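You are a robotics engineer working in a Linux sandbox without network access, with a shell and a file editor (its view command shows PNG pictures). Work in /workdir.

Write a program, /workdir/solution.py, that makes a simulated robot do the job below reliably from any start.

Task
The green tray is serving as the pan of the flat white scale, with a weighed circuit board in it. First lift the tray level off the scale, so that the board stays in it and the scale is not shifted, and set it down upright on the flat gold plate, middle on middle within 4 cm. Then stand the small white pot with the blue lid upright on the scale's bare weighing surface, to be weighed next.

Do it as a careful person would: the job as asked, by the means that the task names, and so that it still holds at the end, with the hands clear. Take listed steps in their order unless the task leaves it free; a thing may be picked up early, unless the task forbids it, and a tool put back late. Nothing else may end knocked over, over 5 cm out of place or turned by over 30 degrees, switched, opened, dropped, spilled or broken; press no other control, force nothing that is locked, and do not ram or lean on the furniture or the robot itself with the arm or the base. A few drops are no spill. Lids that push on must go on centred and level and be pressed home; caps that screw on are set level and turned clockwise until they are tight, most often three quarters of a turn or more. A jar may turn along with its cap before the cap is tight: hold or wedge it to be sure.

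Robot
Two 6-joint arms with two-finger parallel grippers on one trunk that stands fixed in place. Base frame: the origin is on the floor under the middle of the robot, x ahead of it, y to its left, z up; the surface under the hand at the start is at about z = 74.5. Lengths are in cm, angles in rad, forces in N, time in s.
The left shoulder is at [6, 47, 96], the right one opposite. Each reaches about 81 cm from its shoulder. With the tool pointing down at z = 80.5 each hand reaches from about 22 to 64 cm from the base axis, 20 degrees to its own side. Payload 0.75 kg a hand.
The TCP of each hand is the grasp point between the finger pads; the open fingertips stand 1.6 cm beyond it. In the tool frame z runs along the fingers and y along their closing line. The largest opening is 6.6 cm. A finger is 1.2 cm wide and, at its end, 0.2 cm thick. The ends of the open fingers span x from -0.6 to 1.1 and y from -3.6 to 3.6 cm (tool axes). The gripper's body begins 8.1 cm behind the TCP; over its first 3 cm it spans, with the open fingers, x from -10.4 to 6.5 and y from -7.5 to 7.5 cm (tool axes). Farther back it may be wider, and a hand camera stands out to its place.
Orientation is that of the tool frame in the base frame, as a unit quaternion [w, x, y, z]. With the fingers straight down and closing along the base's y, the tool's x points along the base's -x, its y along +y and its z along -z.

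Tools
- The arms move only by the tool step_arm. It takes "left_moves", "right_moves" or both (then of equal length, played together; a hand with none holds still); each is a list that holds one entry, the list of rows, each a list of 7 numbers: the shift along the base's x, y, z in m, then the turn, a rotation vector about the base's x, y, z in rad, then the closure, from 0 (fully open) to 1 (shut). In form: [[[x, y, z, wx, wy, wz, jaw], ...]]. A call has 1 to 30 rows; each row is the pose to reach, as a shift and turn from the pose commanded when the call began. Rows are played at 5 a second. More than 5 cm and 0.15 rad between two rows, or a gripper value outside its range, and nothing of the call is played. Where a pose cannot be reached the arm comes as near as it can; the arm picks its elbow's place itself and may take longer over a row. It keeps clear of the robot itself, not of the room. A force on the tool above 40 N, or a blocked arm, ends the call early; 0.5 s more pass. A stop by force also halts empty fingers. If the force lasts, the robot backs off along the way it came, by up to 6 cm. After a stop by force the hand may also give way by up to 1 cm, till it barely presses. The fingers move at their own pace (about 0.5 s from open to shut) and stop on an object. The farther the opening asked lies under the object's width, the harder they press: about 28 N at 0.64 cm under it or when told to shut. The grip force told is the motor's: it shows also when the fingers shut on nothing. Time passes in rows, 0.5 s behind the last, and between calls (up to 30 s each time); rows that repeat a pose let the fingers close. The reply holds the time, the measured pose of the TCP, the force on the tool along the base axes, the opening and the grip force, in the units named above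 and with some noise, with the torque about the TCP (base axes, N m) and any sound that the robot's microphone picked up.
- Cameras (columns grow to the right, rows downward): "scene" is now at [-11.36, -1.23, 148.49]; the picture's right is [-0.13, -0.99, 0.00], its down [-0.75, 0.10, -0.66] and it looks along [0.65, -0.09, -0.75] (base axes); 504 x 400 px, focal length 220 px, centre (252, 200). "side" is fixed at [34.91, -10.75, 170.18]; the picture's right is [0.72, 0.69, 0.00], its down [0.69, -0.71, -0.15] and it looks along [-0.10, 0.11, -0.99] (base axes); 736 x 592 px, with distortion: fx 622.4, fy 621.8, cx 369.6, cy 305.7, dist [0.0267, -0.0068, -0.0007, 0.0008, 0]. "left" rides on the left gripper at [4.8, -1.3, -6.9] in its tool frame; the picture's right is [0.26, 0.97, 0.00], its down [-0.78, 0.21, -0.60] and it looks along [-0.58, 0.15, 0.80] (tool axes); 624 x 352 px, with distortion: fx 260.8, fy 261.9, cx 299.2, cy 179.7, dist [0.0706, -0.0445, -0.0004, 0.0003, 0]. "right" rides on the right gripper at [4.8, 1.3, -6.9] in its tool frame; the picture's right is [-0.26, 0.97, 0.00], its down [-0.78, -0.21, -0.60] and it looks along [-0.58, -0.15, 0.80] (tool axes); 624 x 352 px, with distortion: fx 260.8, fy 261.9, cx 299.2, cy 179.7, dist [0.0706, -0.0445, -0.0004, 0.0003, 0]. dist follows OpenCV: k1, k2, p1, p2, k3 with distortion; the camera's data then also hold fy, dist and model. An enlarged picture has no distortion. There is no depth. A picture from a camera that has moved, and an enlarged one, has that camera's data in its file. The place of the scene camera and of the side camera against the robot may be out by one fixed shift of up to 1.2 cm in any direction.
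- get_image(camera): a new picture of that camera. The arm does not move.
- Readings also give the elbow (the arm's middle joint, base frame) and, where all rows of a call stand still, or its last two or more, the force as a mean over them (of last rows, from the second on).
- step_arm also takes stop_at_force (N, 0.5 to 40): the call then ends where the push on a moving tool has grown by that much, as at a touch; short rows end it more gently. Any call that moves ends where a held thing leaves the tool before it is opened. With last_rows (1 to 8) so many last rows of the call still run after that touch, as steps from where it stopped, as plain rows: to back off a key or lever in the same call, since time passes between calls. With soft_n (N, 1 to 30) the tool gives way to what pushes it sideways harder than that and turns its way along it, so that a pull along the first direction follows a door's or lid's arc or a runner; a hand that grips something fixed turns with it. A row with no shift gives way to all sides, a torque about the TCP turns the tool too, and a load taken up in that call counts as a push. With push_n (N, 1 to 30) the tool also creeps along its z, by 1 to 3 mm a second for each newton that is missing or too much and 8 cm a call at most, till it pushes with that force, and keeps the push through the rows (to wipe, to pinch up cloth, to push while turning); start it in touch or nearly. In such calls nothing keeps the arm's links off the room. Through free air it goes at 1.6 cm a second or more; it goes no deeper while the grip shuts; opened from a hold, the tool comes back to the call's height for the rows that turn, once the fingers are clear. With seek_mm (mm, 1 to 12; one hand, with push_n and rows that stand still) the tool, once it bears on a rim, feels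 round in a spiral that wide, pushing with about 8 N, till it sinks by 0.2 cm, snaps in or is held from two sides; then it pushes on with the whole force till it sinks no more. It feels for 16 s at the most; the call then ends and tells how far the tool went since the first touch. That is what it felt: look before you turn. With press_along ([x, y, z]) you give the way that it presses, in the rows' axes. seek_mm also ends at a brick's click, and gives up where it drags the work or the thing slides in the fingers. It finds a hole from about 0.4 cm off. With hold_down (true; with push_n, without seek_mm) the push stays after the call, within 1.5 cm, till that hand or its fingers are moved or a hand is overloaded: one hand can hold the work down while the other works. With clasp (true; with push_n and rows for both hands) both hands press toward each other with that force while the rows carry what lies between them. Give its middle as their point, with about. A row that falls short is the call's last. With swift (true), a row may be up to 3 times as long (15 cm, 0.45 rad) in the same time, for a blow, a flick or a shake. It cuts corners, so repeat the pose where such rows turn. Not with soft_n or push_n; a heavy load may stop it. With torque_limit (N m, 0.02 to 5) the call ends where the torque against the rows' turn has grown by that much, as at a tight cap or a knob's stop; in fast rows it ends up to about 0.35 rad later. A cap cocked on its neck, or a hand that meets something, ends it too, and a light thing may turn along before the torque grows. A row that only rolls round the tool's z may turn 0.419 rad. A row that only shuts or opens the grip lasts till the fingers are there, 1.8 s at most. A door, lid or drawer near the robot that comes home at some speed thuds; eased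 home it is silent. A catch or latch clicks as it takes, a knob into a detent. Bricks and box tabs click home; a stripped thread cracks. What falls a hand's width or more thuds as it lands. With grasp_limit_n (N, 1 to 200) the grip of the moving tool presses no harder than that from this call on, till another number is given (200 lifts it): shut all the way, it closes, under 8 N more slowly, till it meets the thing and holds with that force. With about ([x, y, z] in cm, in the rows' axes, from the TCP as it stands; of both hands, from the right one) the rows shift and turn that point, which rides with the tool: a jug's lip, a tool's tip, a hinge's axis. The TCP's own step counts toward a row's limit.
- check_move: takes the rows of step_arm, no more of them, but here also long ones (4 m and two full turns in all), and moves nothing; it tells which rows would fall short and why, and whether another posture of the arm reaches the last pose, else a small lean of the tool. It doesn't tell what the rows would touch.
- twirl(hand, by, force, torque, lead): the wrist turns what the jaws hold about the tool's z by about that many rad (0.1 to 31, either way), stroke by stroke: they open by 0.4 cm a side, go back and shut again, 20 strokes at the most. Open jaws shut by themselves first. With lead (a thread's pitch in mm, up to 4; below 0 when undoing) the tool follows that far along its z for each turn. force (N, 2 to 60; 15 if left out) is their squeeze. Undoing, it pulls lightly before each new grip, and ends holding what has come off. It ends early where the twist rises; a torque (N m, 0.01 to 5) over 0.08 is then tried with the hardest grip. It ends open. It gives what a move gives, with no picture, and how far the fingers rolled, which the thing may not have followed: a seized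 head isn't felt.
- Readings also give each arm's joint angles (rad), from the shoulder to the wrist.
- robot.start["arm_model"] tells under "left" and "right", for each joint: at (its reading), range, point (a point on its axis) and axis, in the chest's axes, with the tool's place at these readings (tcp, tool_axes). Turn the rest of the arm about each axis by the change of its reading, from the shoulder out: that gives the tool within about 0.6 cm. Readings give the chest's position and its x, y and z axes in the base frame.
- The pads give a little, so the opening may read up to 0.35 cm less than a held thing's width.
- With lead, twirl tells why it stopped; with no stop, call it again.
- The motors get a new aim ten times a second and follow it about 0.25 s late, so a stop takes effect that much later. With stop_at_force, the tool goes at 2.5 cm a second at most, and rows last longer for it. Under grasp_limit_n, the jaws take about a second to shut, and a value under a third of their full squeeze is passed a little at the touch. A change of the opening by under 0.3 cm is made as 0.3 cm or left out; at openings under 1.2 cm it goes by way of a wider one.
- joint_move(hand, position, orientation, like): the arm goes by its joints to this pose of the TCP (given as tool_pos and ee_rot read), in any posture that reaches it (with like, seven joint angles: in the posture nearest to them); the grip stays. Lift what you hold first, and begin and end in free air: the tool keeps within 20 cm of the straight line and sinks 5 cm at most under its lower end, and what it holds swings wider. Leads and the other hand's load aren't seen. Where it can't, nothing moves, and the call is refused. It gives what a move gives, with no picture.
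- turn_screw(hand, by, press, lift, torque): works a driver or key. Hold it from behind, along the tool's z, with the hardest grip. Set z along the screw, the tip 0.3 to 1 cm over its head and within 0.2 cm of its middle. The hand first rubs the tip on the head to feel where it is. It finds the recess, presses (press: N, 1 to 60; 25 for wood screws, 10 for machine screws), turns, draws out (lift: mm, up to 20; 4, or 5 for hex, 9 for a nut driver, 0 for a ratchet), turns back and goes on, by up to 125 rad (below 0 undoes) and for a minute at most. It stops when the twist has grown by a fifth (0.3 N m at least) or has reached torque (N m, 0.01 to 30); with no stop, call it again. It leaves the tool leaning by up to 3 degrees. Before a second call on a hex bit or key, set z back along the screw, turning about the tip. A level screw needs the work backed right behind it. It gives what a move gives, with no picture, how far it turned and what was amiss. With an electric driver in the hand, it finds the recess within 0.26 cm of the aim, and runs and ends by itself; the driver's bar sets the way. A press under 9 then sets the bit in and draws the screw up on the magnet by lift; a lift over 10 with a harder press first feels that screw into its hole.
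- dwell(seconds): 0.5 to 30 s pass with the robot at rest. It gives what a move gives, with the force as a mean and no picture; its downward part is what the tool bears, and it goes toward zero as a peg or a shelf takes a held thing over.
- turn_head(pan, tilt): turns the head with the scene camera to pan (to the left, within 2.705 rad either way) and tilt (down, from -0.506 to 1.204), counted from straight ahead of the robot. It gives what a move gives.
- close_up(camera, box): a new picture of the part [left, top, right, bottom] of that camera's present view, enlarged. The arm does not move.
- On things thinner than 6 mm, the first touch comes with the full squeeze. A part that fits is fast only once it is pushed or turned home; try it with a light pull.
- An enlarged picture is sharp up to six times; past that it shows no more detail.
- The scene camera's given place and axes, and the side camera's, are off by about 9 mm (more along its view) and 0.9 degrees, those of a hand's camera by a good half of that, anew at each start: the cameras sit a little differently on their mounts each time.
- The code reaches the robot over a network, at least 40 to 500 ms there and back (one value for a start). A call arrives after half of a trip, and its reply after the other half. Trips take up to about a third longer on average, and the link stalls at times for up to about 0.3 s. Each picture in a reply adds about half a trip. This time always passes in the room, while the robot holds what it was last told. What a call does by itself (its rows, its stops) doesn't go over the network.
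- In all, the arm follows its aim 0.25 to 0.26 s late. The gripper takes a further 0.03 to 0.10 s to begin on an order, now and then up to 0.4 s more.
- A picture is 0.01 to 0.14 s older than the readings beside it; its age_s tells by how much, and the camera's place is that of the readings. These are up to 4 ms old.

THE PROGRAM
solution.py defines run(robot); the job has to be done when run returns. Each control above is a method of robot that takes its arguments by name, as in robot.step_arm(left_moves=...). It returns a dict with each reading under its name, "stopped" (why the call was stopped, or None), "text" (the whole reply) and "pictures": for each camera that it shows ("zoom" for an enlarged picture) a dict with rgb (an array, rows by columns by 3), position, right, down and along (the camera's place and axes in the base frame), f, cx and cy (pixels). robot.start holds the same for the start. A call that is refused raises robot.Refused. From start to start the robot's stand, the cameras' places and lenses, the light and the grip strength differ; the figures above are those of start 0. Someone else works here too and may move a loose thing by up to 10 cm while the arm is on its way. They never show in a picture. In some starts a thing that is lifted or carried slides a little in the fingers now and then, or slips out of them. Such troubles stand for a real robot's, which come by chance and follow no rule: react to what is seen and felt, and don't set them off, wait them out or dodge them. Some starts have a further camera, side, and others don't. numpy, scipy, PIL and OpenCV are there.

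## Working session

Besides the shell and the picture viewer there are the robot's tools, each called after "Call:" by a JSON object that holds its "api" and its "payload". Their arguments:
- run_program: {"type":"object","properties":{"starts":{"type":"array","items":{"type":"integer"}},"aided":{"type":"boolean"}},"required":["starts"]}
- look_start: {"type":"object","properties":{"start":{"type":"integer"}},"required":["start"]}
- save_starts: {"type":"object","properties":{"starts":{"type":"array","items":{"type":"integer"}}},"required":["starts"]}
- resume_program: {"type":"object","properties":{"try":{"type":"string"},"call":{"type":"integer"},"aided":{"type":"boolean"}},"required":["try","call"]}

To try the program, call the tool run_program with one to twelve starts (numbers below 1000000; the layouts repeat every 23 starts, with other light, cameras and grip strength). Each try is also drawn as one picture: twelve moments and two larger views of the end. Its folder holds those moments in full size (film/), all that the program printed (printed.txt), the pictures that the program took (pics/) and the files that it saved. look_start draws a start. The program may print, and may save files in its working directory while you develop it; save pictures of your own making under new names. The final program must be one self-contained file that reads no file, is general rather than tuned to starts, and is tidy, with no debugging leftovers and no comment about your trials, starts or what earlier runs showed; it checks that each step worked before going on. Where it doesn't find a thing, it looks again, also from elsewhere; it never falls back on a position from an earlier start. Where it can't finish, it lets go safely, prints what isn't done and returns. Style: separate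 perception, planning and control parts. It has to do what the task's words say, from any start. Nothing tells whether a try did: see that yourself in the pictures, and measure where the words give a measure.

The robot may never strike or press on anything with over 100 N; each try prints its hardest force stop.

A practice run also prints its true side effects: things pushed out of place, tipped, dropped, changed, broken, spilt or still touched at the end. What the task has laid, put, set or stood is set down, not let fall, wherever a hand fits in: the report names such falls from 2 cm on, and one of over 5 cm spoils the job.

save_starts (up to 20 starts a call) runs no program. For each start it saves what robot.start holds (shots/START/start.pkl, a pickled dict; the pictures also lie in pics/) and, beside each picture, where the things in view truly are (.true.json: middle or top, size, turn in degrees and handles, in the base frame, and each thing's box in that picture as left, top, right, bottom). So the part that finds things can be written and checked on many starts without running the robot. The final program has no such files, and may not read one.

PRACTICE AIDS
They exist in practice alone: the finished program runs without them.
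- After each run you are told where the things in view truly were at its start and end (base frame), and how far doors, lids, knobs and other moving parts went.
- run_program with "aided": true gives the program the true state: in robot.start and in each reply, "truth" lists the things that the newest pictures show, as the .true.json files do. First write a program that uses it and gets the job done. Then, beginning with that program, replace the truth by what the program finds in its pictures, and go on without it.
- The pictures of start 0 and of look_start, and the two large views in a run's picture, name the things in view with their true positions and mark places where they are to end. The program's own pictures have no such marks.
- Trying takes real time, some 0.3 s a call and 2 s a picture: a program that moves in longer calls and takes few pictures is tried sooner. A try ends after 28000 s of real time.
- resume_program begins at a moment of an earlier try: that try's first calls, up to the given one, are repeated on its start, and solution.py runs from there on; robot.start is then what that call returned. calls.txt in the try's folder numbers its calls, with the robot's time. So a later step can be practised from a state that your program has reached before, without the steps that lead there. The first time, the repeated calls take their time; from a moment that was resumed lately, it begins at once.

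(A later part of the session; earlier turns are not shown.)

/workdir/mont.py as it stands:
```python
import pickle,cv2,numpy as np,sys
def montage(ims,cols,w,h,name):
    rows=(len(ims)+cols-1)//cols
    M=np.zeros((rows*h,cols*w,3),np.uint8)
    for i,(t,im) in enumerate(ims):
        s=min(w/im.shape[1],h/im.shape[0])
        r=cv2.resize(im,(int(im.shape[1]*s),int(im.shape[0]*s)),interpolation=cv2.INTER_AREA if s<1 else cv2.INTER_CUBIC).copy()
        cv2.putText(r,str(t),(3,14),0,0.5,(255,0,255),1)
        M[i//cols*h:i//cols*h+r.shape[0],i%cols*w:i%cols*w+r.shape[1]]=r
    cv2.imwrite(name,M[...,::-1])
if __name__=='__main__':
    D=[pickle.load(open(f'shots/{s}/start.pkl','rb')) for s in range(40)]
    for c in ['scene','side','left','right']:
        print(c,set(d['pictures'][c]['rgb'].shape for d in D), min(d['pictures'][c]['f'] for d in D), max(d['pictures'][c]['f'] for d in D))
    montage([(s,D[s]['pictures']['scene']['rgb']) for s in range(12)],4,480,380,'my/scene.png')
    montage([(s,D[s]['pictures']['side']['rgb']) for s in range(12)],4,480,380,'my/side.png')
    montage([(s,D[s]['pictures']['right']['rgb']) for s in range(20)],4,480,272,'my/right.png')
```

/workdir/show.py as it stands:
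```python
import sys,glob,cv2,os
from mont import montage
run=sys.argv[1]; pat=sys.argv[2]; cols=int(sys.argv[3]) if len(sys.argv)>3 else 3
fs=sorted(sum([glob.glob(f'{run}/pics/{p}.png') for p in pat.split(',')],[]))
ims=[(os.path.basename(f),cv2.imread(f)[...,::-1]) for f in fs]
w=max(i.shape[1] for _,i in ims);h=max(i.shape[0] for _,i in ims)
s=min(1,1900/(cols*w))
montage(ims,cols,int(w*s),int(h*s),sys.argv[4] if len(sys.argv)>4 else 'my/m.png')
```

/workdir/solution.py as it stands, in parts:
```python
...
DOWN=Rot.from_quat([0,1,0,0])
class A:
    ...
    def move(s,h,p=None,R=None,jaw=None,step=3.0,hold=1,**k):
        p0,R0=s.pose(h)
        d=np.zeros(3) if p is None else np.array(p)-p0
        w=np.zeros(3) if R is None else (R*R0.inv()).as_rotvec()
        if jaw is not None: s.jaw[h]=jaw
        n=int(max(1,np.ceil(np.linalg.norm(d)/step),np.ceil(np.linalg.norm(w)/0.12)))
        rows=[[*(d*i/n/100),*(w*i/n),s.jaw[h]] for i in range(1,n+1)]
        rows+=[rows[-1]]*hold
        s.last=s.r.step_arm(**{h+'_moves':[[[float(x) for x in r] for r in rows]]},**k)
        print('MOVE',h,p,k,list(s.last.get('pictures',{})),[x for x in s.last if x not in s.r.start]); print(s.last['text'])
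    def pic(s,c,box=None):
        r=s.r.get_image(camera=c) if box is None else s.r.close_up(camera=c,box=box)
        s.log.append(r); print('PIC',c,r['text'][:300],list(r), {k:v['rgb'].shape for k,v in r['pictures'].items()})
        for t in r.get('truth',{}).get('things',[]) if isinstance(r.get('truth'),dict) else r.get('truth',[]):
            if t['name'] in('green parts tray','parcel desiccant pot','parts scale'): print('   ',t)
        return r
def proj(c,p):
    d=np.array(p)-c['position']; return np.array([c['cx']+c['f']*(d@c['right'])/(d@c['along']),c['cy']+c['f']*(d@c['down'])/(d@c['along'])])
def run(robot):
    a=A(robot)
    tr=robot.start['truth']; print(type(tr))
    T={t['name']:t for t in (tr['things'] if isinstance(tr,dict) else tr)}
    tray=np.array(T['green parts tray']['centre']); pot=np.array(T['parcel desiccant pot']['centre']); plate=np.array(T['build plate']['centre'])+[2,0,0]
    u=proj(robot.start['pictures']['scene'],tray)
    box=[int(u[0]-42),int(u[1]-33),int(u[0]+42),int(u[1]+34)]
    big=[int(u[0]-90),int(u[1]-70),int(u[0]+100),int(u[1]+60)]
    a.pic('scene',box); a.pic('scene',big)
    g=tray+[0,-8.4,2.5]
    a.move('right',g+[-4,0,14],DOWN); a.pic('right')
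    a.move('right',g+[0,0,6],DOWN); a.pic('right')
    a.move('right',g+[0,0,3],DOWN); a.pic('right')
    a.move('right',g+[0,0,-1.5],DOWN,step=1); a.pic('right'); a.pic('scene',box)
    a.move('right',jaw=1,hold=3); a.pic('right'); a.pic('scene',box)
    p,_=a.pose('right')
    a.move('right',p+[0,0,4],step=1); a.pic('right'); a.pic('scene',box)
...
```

View /workdir/my/a.png

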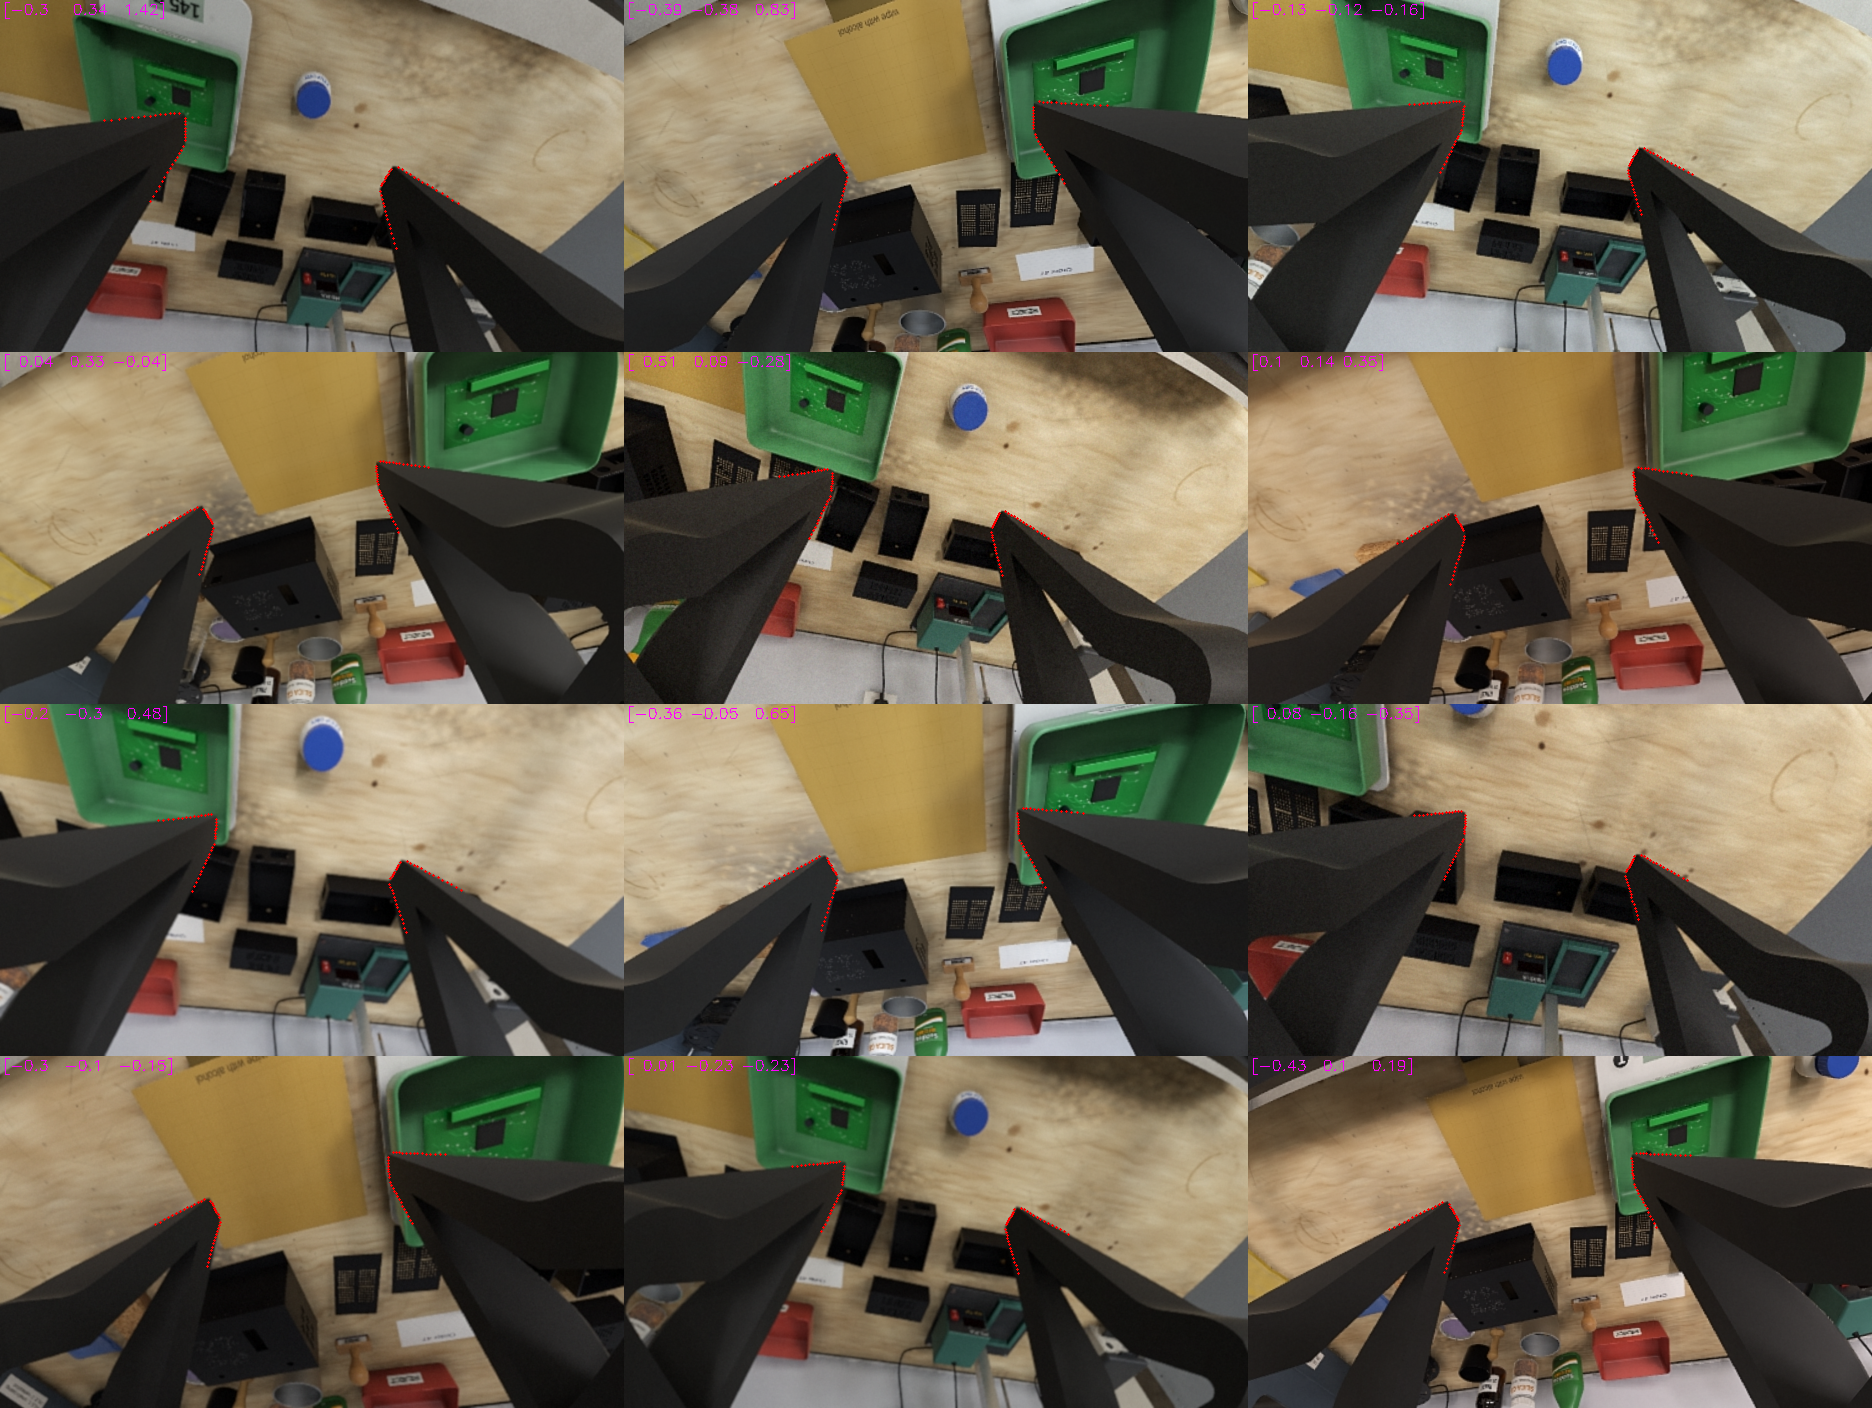

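```bash
cd /workdir; python3 - <<'E'
s=open('solution.py').read()
i=s.index("    a.pic('scene',box); a.pic('scene',big)")
s=s[:i].replace("print('MOVE'","0 and print('MOVE'").replace("; print(s.last['text'])","").replace("s.log.append(r); print(","s.log.append((c,r,s.last)); 0 and print(").replace("print('   ',t)","pass")+'''    def z(p):
        u=proj(robot.start['pictures']['scene'],p); a.pic('scene',[int(u[0])-42,int(u[1])-33,int(u[0])+42,int(u[1])+33])
    a.pic('scene',big); z(tray); z(pot); z(plate)
    g=tray+[0,-8.4,2.5]
    TI=Rot.from_rotvec([0,-.15,0])*DOWN
    for o in ([-11,-1,20],[-6,0,13],[-3,0,7],[-1,0,3.5]):
        a.move('right',g+o,DOWN); a.pic('right')
    a.move('right',plate+[-8,-10,20],DOWN); a.pic('right')
    for o in ([-8,0,15],[-4,0,12],[0,0,7.5],[0,0,5.5]):
        a.move('left',pot+o,DOWN); a.pic('left')
    a.move('left',pot+[0,10,8],DOWN)
    a.move('left',pot+[0,9,3],Rot.from_rotvec([0,0,-1.57])*Rot.from_rotvec([0,-.5,0])*DOWN); a.pic('left')
    a.move('left',pot+[0,7,1.5],Rot.from_rotvec([0,0,-1.57])*Rot.from_rotvec([0,-.6,0])*DOWN); a.pic('left')
    pickle.dump([(c,r,{k:v for k,v in l.items() if k!='pictures'}) for c,r,l in a.log],open('log.pkl','wb'))
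'''
open('solution.py','w').write(s)
E
```

```text
(no output)
```

Call:
{"api": "run_program", "payload": {"starts": [1,2,3,4,5,8], "aided": true}}

```text
start 1: the program ran to its end; ended at 25 s after 27 calls; force stops 0; side effects: none; picture: runs/004_start1/film.png
truly, at the start (base frame, cm): green parts tray middle [42.0, 10.0, 78.8], turned -90.0 degrees; build plate middle [37.0, -11.0, 74.8], turned -90.0 degrees; parcel desiccant pot middle [37.0, 28.0, 76.9], turned -90.0 degrees; parts scale pan top [41.8, 10.0, 76.3], turned -90.0 degrees; parts scale middle [40.0, 10.0, 75.4], turned -90.0 degrees; parts scale tare button middle [31.4, 4.5, 76.4], slid to -0.0 (shut 0.0, open 0.2); desiccant pot lid middle [37.0, 28.0, 78.9], turned -90.0 degrees; circuit board middle [42.0, 10.0, 77.4], turned -90.0 degrees; rough large casing middle [60.1, -22.1, 78.5], turned 93.0 degrees; vented lid middle [61.0, -4.5, 74.7], turned -101.0 degrees; vented lid middle [58.0, 4.5, 74.7], turned -97.0 degrees; small casing middle [59.0, 25.0, 76.8], turned -86.0 degrees; small casing middle [60.0, 15.0, 76.8], turned -99.0 degrees; prepared casing middle [59.0, 40.5, 76.8], turned 3.0 degrees
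truly, at the end (base frame, cm): green parts tray middle [42.0, 10.0, 78.8], turned -90.0 degrees; build plate middle [37.0, -11.0, 74.8], turned -90.0 degrees; parcel desiccant pot middle [37.0, 28.0, 76.9], turned -90.0 degrees; parts scale pan top [41.8, 10.0, 76.3], turned -90.0 degrees; parts scale middle [40.0, 10.0, 75.4], turned -90.0 degrees; desiccant pot lid middle [37.0, 28.0, 78.9], turned -90.0 degrees; prepared casing middle [59.0, 40.5, 76.8], turned 3.0 degrees; small casing middle [59.0, 25.0, 76.8], turned -86.0 degrees; circuit board middle [42.0, 10.0, 77.4], turned -90.0 degrees; prepared casing middle [58.5, 55.5, 76.8], turned -2.0 degrees; parts scale tare button middle [31.4, 4.5, 76.4], slid to -0.0 (shut 0.0, open 0.2); small casing middle [60.0, 15.0, 76.8], turned -99.0 degrees; rough large casing middle [60.1, -22.1, 78.5], turned 93.0 degrees; top tool cabinet drawer middle [39.6, 61.0, 52.5], slid to 0.0 (shut 0.0, open 33.5); sanding block middle [57.0, -40.0, 76.0], turned -5.0 degrees; vented lid middle [58.0, 4.5, 74.7], turned -97.0 degrees
truly, parts that move: parts scale tare button slides from 0 (shut) to 2 (open) mm: -0 at the start, -0 to -0 on the way, -0 at the end; press power switch turns from -12 (shut) to 12 (open) degrees: -12 at the start, -12 to -12 on the way, -12 at the end; top tool cabinet drawer slides from 0 (shut) to 335 (open) mm: 0 at the start, 0 to 0 on the way, 0 at the end
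<class 'list'>

start 2: the program ran to its end; ended at 23 s after 27 calls; force stops 0; side effects: none; picture: runs/004_start2/film.png
truly, at the start (base frame, cm): green parts tray middle [37.0, 5.0, 78.8], turned -90.0 degrees; build plate middle [32.0, -16.0, 74.8], turned -90.0 degrees; parcel desiccant pot middle [32.0, 23.0, 76.9], turned -90.0 degrees; parts scale pan top [36.8, 5.0, 76.3], turned -90.0 degrees; parts scale middle [35.0, 5.0, 75.4], turned -90.0 degrees; parts scale tare button middle [26.4, -0.5, 76.4], slid to -0.0 (shut 0.0, open 0.2); circuit board middle [37.0, 5.0, 77.4], turned -90.0 degrees; desiccant pot lid middle [32.0, 23.0, 78.9], turned -90.0 degrees; rough large casing middle [55.2, -27.0, 78.5], turned 93.0 degrees; vented lid middle [56.0, -9.5, 74.7], turned -101.0 degrees; vented lid middle [53.0, -0.5, 74.7], turned -97.0 degrees; small casing middle [55.0, 10.0, 76.8], turned -99.0 degrees; small casing middle [54.0, 20.0, 76.8], turned -86.0 degrees; rubber stamp middle [69.5, -12.5, 78.4], turned -90.0 degrees; prepared casing middle [54.0, 35.5, 76.8], turned 3.0 degrees; sanding block middle [52.0, -45.0, 76.0], turned -5.0 degrees
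truly, at the end (base frame, cm): green parts tray middle [37.0, 5.0, 78.8], turned -90.0 degrees; build plate middle [32.0, -16.0, 74.8], turned -90.0 degrees; parcel desiccant pot middle [32.0, 23.0, 76.9], turned -90.0 degrees; parts scale pan top [36.8, 5.0, 76.3], turned -90.0 degrees; parts scale middle [35.0, 5.0, 75.4], turned -90.0 degrees; desiccant pot lid middle [32.0, 23.0, 78.9], turned -90.0 degrees; prepared casing middle [54.0, 35.5, 76.8], turned 3.0 degrees; small casing middle [54.0, 20.0, 76.8], turned -86.0 degrees; circuit board middle [37.0, 5.0, 77.4], turned -90.0 degrees; prepared casing middle [53.5, 50.5, 76.8], turned -2.0 degrees; small casing middle [55.0, 10.0, 76.8], turned -99.0 degrees; parts scale tare button middle [26.4, -0.5, 76.4], slid to -0.0 (shut 0.0, open 0.2); rough large casing middle [55.2, -27.0, 78.5], turned 93.0 degrees; sanding block middle [52.0, -45.0, 76.0], turned -5.0 degrees; vented lid middle [53.0, -0.5, 74.7], turned -97.0 degrees; vented lid middle [56.0, -9.5, 74.7], turned -101.0 degrees
truly, parts that move: parts scale tare button slides from 0 (shut) to 2 (open) mm: -0 at the start, -0 to -0 on the way, -0 at the end; press power switch turns from -12 (shut) to 12 (open) degrees: -12 at the start, -12 to -12 on the way, -12 at the end
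<class 'list'>

start 3: the program ran to its end; ended at 23 s after 27 calls; force stops 0; side effects: none; picture: runs/004_start3/film.png
truly, at the start (base frame, cm): green parts tray middle [42.0, 5.0, 78.8], turned -90.0 degrees; build plate middle [37.0, -16.0, 74.8], turned -90.0 degrees; parcel desiccant pot middle [37.0, 23.0, 76.9], turned -90.0 degrees; parts scale pan top [41.8, 5.0, 76.3], turned -90.0 degrees; parts scale middle [40.0, 5.0, 75.4], turned -90.0 degrees; parts scale tare button middle [31.4, -0.5, 76.4], slid to -0.0 (shut 0.0, open 0.2); desiccant pot lid middle [37.0, 23.0, 78.9], turned -90.0 degrees; circuit board middle [42.0, 5.0, 77.4], turned -90.0 degrees; vented lid middle [58.0, -0.5, 74.7], turned -97.0 degrees; small casing middle [59.0, 20.0, 76.8], turned -86.0 degrees; vented lid middle [61.0, -9.5, 74.7], turned -101.0 degrees; rough large casing middle [60.2, -27.0, 78.5], turned 93.0 degrees; small casing middle [60.0, 10.0, 76.8], turned -99.0 degrees; prepared casing middle [59.0, 35.5, 76.8], turned 3.0 degrees
truly, at the end (base frame, cm): green parts tray middle [42.0, 5.0, 78.8], turned -90.0 degrees; build plate middle [37.0, -16.0, 74.8], turned -90.0 degrees; parcel desiccant pot middle [37.0, 23.0, 76.9], turned -90.0 degrees; parts scale pan top [41.8, 5.0, 76.3], turned -90.0 degrees; parts scale middle [40.0, 5.0, 75.4], turned -90.0 degrees; desiccant pot lid middle [37.0, 23.0, 78.9], turned -90.0 degrees; prepared casing middle [59.0, 35.5, 76.8], turned 3.0 degrees; small casing middle [59.0, 20.0, 76.8], turned -86.0 degrees; circuit board middle [42.0, 5.0, 77.4], turned -90.0 degrees; prepared casing middle [58.5, 50.5, 76.8], turned -2.0 degrees; parts scale tare button middle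 [31.4, -0.5, 76.4], slid to -0.0 (shut 0.0, open 0.2); small casing middle [60.0, 10.0, 76.8], turned -99.0 degrees; rough large casing middle [60.2, -27.0, 78.5], turned 93.0 degrees; top tool cabinet drawer middle [39.6, 56.0, 52.5], slid to 0.0 (shut 0.0, open 33.5); sanding block middle [57.0, -45.0, 76.0], turned -5.0 degrees; vented lid middle [58.0, -0.5, 74.7], turned -97.0 degrees
truly, parts that move: parts scale tare button slides from 0 (shut) to 2 (open) mm: -0 at the start, -0 to -0 on the way, -0 at the end; press power switch turns from -12 (shut) to 12 (open) degrees: -12 at the start, -12 to -12 on the way, -12 at the end; top tool cabinet drawer slides from 0 (shut) to 335 (open) mm: 0 at the start, 0 to 0 on the way, 0 at the end
<class 'list'>

start 4: the program ran to its end; ended at 29 s after 27 calls; force stops 0; side effects: none; picture: runs/004_start4/film.png
truly, at the start (base frame, cm): green parts tray middle [42.0, 10.0, 78.8], turned -90.0 degrees; build plate middle [37.0, -11.0, 74.8], turned -90.0 degrees; parcel desiccant pot middle [37.0, 28.0, 76.9], turned -90.0 degrees; parts scale pan top [41.8, 10.0, 76.3], turned -90.0 degrees; parts scale middle [40.0, 10.0, 75.4], turned -90.0 degrees; parts scale tare button middle [31.4, 4.5, 76.4], slid to -0.0 (shut 0.0, open 0.2); circuit board middle [42.0, 10.0, 77.4], turned -90.0 degrees; desiccant pot lid middle [37.0, 28.0, 78.9], turned -90.0 degrees; vented lid middle [58.0, 4.5, 74.7], turned -97.0 degrees; vented lid middle [61.0, -4.5, 74.7], turned -101.0 degrees; prepared casing middle [59.0, 40.5, 76.8], turned 3.0 degrees; rough large casing middle [60.2, -22.0, 78.5], turned 93.0 degrees; small casing middle [59.0, 25.0, 76.8], turned -86.0 degrees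; prepared casing middle [58.5, 55.5, 76.8], turned -2.0 degrees; small casing middle [60.0, 15.0, 76.8], turned -99.0 degrees; press power switch middle [75.5, 38.7, 79.0], turned to -12.0 degrees (shut -12.0, open 12.0)
truly, at the end (base frame, cm): green parts tray middle [42.0, 10.0, 78.8], turned -90.0 degrees; build plate middle [37.0, -11.0, 74.8], turned -90.0 degrees; parcel desiccant pot middle [37.0, 28.0, 76.9], turned -90.0 degrees; parts scale pan top [41.8, 10.0, 76.3], turned -90.0 degrees; parts scale middle [40.0, 10.0, 75.4], turned -90.0 degrees; desiccant pot lid middle [37.0, 28.0, 78.9], turned -90.0 degrees; prepared casing middle [59.0, 40.5, 76.8], turned 3.0 degrees; small casing middle [59.0, 25.0, 76.8], turned -86.0 degrees; circuit board middle [42.0, 10.0, 77.4], turned -90.0 degrees; prepared casing middle [58.5, 55.5, 76.8], turned -2.0 degrees; small casing middle [60.0, 15.0, 76.8], turned -99.0 degrees; parts scale tare button middle [31.4, 4.5, 76.4], slid to -0.0 (shut 0.0, open 0.2); rough large casing middle [60.2, -22.0, 78.5], turned 93.0 degrees; sanding block middle [57.0, -40.0, 76.0], turned -5.0 degrees; vented lid middle [58.0, 4.5, 74.7], turned -97.0 degrees; top tool cabinet drawer middle [39.6, 61.0, 52.5], slid to 0.0 (shut 0.0, open 33.5)
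truly, parts that move: parts scale tare button slides from 0 (shut) to 2 (open) mm: -0 at the start, -0 to -0 on the way, -0 at the end; press power switch turns from -12 (shut) to 12 (open) degrees: -12 at the start, -12 to -12 on the way, -12 at the end; top tool cabinet drawer slides from 0 (shut) to 335 (open) mm: 0 at the start, 0 to 0 on the way, 0 at the end
<class 'list'>

start 5: the program ran to its end; ended at 25 s after 27 calls; force stops 0; side effects: none; picture: runs/004_start5/film.png
truly, at the start (base frame, cm): green parts tray middle [37.0, 5.0, 78.8], turned -90.0 degrees; build plate middle [32.0, -16.0, 74.8], turned -90.0 degrees; parcel desiccant pot middle [32.0, 23.0, 76.9], turned -90.0 degrees; parts scale pan top [36.8, 5.0, 76.3], turned -90.0 degrees; parts scale middle [35.0, 5.0, 75.4], turned -90.0 degrees; desiccant pot lid middle [32.0, 23.0, 78.9], turned -90.0 degrees; parts scale tare button middle [26.4, -0.5, 76.4], slid to -0.0 (shut 0.0, open 0.2); circuit board middle [37.0, 5.0, 77.4], turned -90.0 degrees; small casing middle [54.0, 20.0, 76.8], turned -86.0 degrees; small casing middle [55.0, 10.0, 76.8], turned -99.0 degrees; vented lid middle [53.0, -0.5, 74.7], turned -97.0 degrees; rough large casing middle [55.2, -27.0, 78.5], turned 93.0 degrees; vented lid middle [56.0, -9.5, 74.7], turned -101.0 degrees; prepared casing middle [54.0, 35.5, 76.8], turned 3.0 degrees
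truly, at the end (base frame, cm): green parts tray middle [37.0, 5.0, 78.8], turned -90.0 degrees; build plate middle [32.0, -16.0, 74.8], turned -90.0 degrees; parcel desiccant pot middle [32.0, 23.0, 76.9], turned -90.0 degrees; parts scale pan top [36.8, 5.0, 76.3], turned -90.0 degrees; parts scale middle [35.0, 5.0, 75.4], turned -90.0 degrees; desiccant pot lid middle [32.0, 23.0, 78.9], turned -90.0 degrees; prepared casing middle [54.0, 35.5, 76.8], turned 3.0 degrees; small casing middle [54.0, 20.0, 76.8], turned -86.0 degrees; circuit board middle [37.0, 5.0, 77.4], turned -90.0 degrees; prepared casing middle [53.5, 50.5, 76.8], turned -2.0 degrees; small casing middle [55.0, 10.0, 76.8], turned -99.0 degrees; parts scale tare button middle [26.4, -0.5, 76.4], slid to -0.0 (shut 0.0, open 0.2); rough large casing middle [55.2, -27.0, 78.5], turned 93.0 degrees; vented lid middle [53.0, -0.5, 74.7], turned -97.0 degrees; sanding block middle [52.0, -45.0, 76.0], turned -5.0 degrees; vented lid middle [71.0, 21.0, 79.2], turned -2.0 degrees
truly, parts that move: parts scale tare button slides from 0 (shut) to 2 (open) mm: -0 at the start, -0 to -0 on the way, -0 at the end; press power switch turns from -12 (shut) to 12 (open) degrees: -12 at the start, -12 to -12 on the way, -12 at the end
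<class 'list'>

start 8: the program ran to its end; ended at 21 s after 27 calls; force stops 0; side effects: none; picture: runs/004_start8/film.png
truly, at the start (base frame, cm): green parts tray middle [37.0, 5.0, 78.8], turned -90.0 degrees; build plate middle [32.0, -16.0, 74.8], turned -90.0 degrees; parcel desiccant pot middle [32.0, 23.0, 76.9], turned -90.0 degrees; parts scale pan top [36.8, 5.0, 76.3], turned -90.0 degrees; parts scale middle [35.0, 5.0, 75.4], turned -90.0 degrees; desiccant pot lid middle [32.0, 23.0, 78.9], turned -90.0 degrees; parts scale tare button middle [26.4, -0.5, 76.4], slid to -0.0 (shut 0.0, open 0.2); circuit board middle [37.0, 5.0, 77.4], turned -90.0 degrees; small casing middle [54.0, 20.0, 76.8], turned -86.0 degrees; vented lid middle [53.0, -0.5, 74.7], turned -97.0 degrees; small casing middle [55.0, 10.0, 76.8], turned -99.0 degrees; vented lid middle [56.0, -9.5, 74.7], turned -101.0 degrees; prepared casing middle [54.0, 35.5, 76.8], turned 3.0 degrees; rough large casing middle [55.1, -27.1, 78.5], turned 93.0 degrees; vented lid middle [71.0, 21.0, 79.2], turned -2.0 degrees; rubber stamp middle [69.5, -12.5, 78.4], turned -90.0 degrees
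truly, at the end (base frame, cm): green parts tray middle [37.0, 5.0, 78.8], turned -90.0 degrees; build plate middle [32.0, -16.0, 74.8], turned -90.0 degrees; parcel desiccant pot middle [32.0, 23.0, 76.9], turned -90.0 degrees; parts scale pan top [36.8, 5.0, 76.3], turned -90.0 degrees; parts scale middle [35.0, 5.0, 75.4], turned -90.0 degrees; desiccant pot lid middle [32.0, 23.0, 78.9], turned -90.0 degrees; prepared casing middle [54.0, 35.5, 76.8], turned 3.0 degrees; small casing middle [54.0, 20.0, 76.8], turned -86.0 degrees; circuit board middle [37.0, 5.0, 77.4], turned -90.0 degrees; prepared casing middle [53.5, 50.5, 76.8], turned -2.0 degrees; small casing middle [55.0, 10.0, 76.8], turned -99.0 degrees; parts scale tare button middle [26.4, -0.5, 76.4], slid to -0.0 (shut 0.0, open 0.2); rough large casing middle [55.1, -27.1, 78.5], turned 93.0 degrees; sanding block middle [52.0, -45.0, 76.0], turned -5.0 degrees; vented lid middle [53.0, -0.5, 74.7], turned -97.0 degrees; vented lid middle [56.0, -9.5, 74.7], turned -101.0 degrees
truly, parts that move: parts scale tare button slides from 0 (shut) to 2 (open) mm: -0 at the start, -0 to -0 on the way, -0 at the end; press power switch turns from -12 (shut) to 12 (open) degrees: -12 at the start, -12 to -12 on the way, -12 at the end
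<class 'list'>
```

```bash
cd /workdir; python3 show.py runs/004_start1 '00[1-9]_right,0[1-9]*_right,0[1-9]*_left' 3 my/b.png
```

```text
(no output)
```

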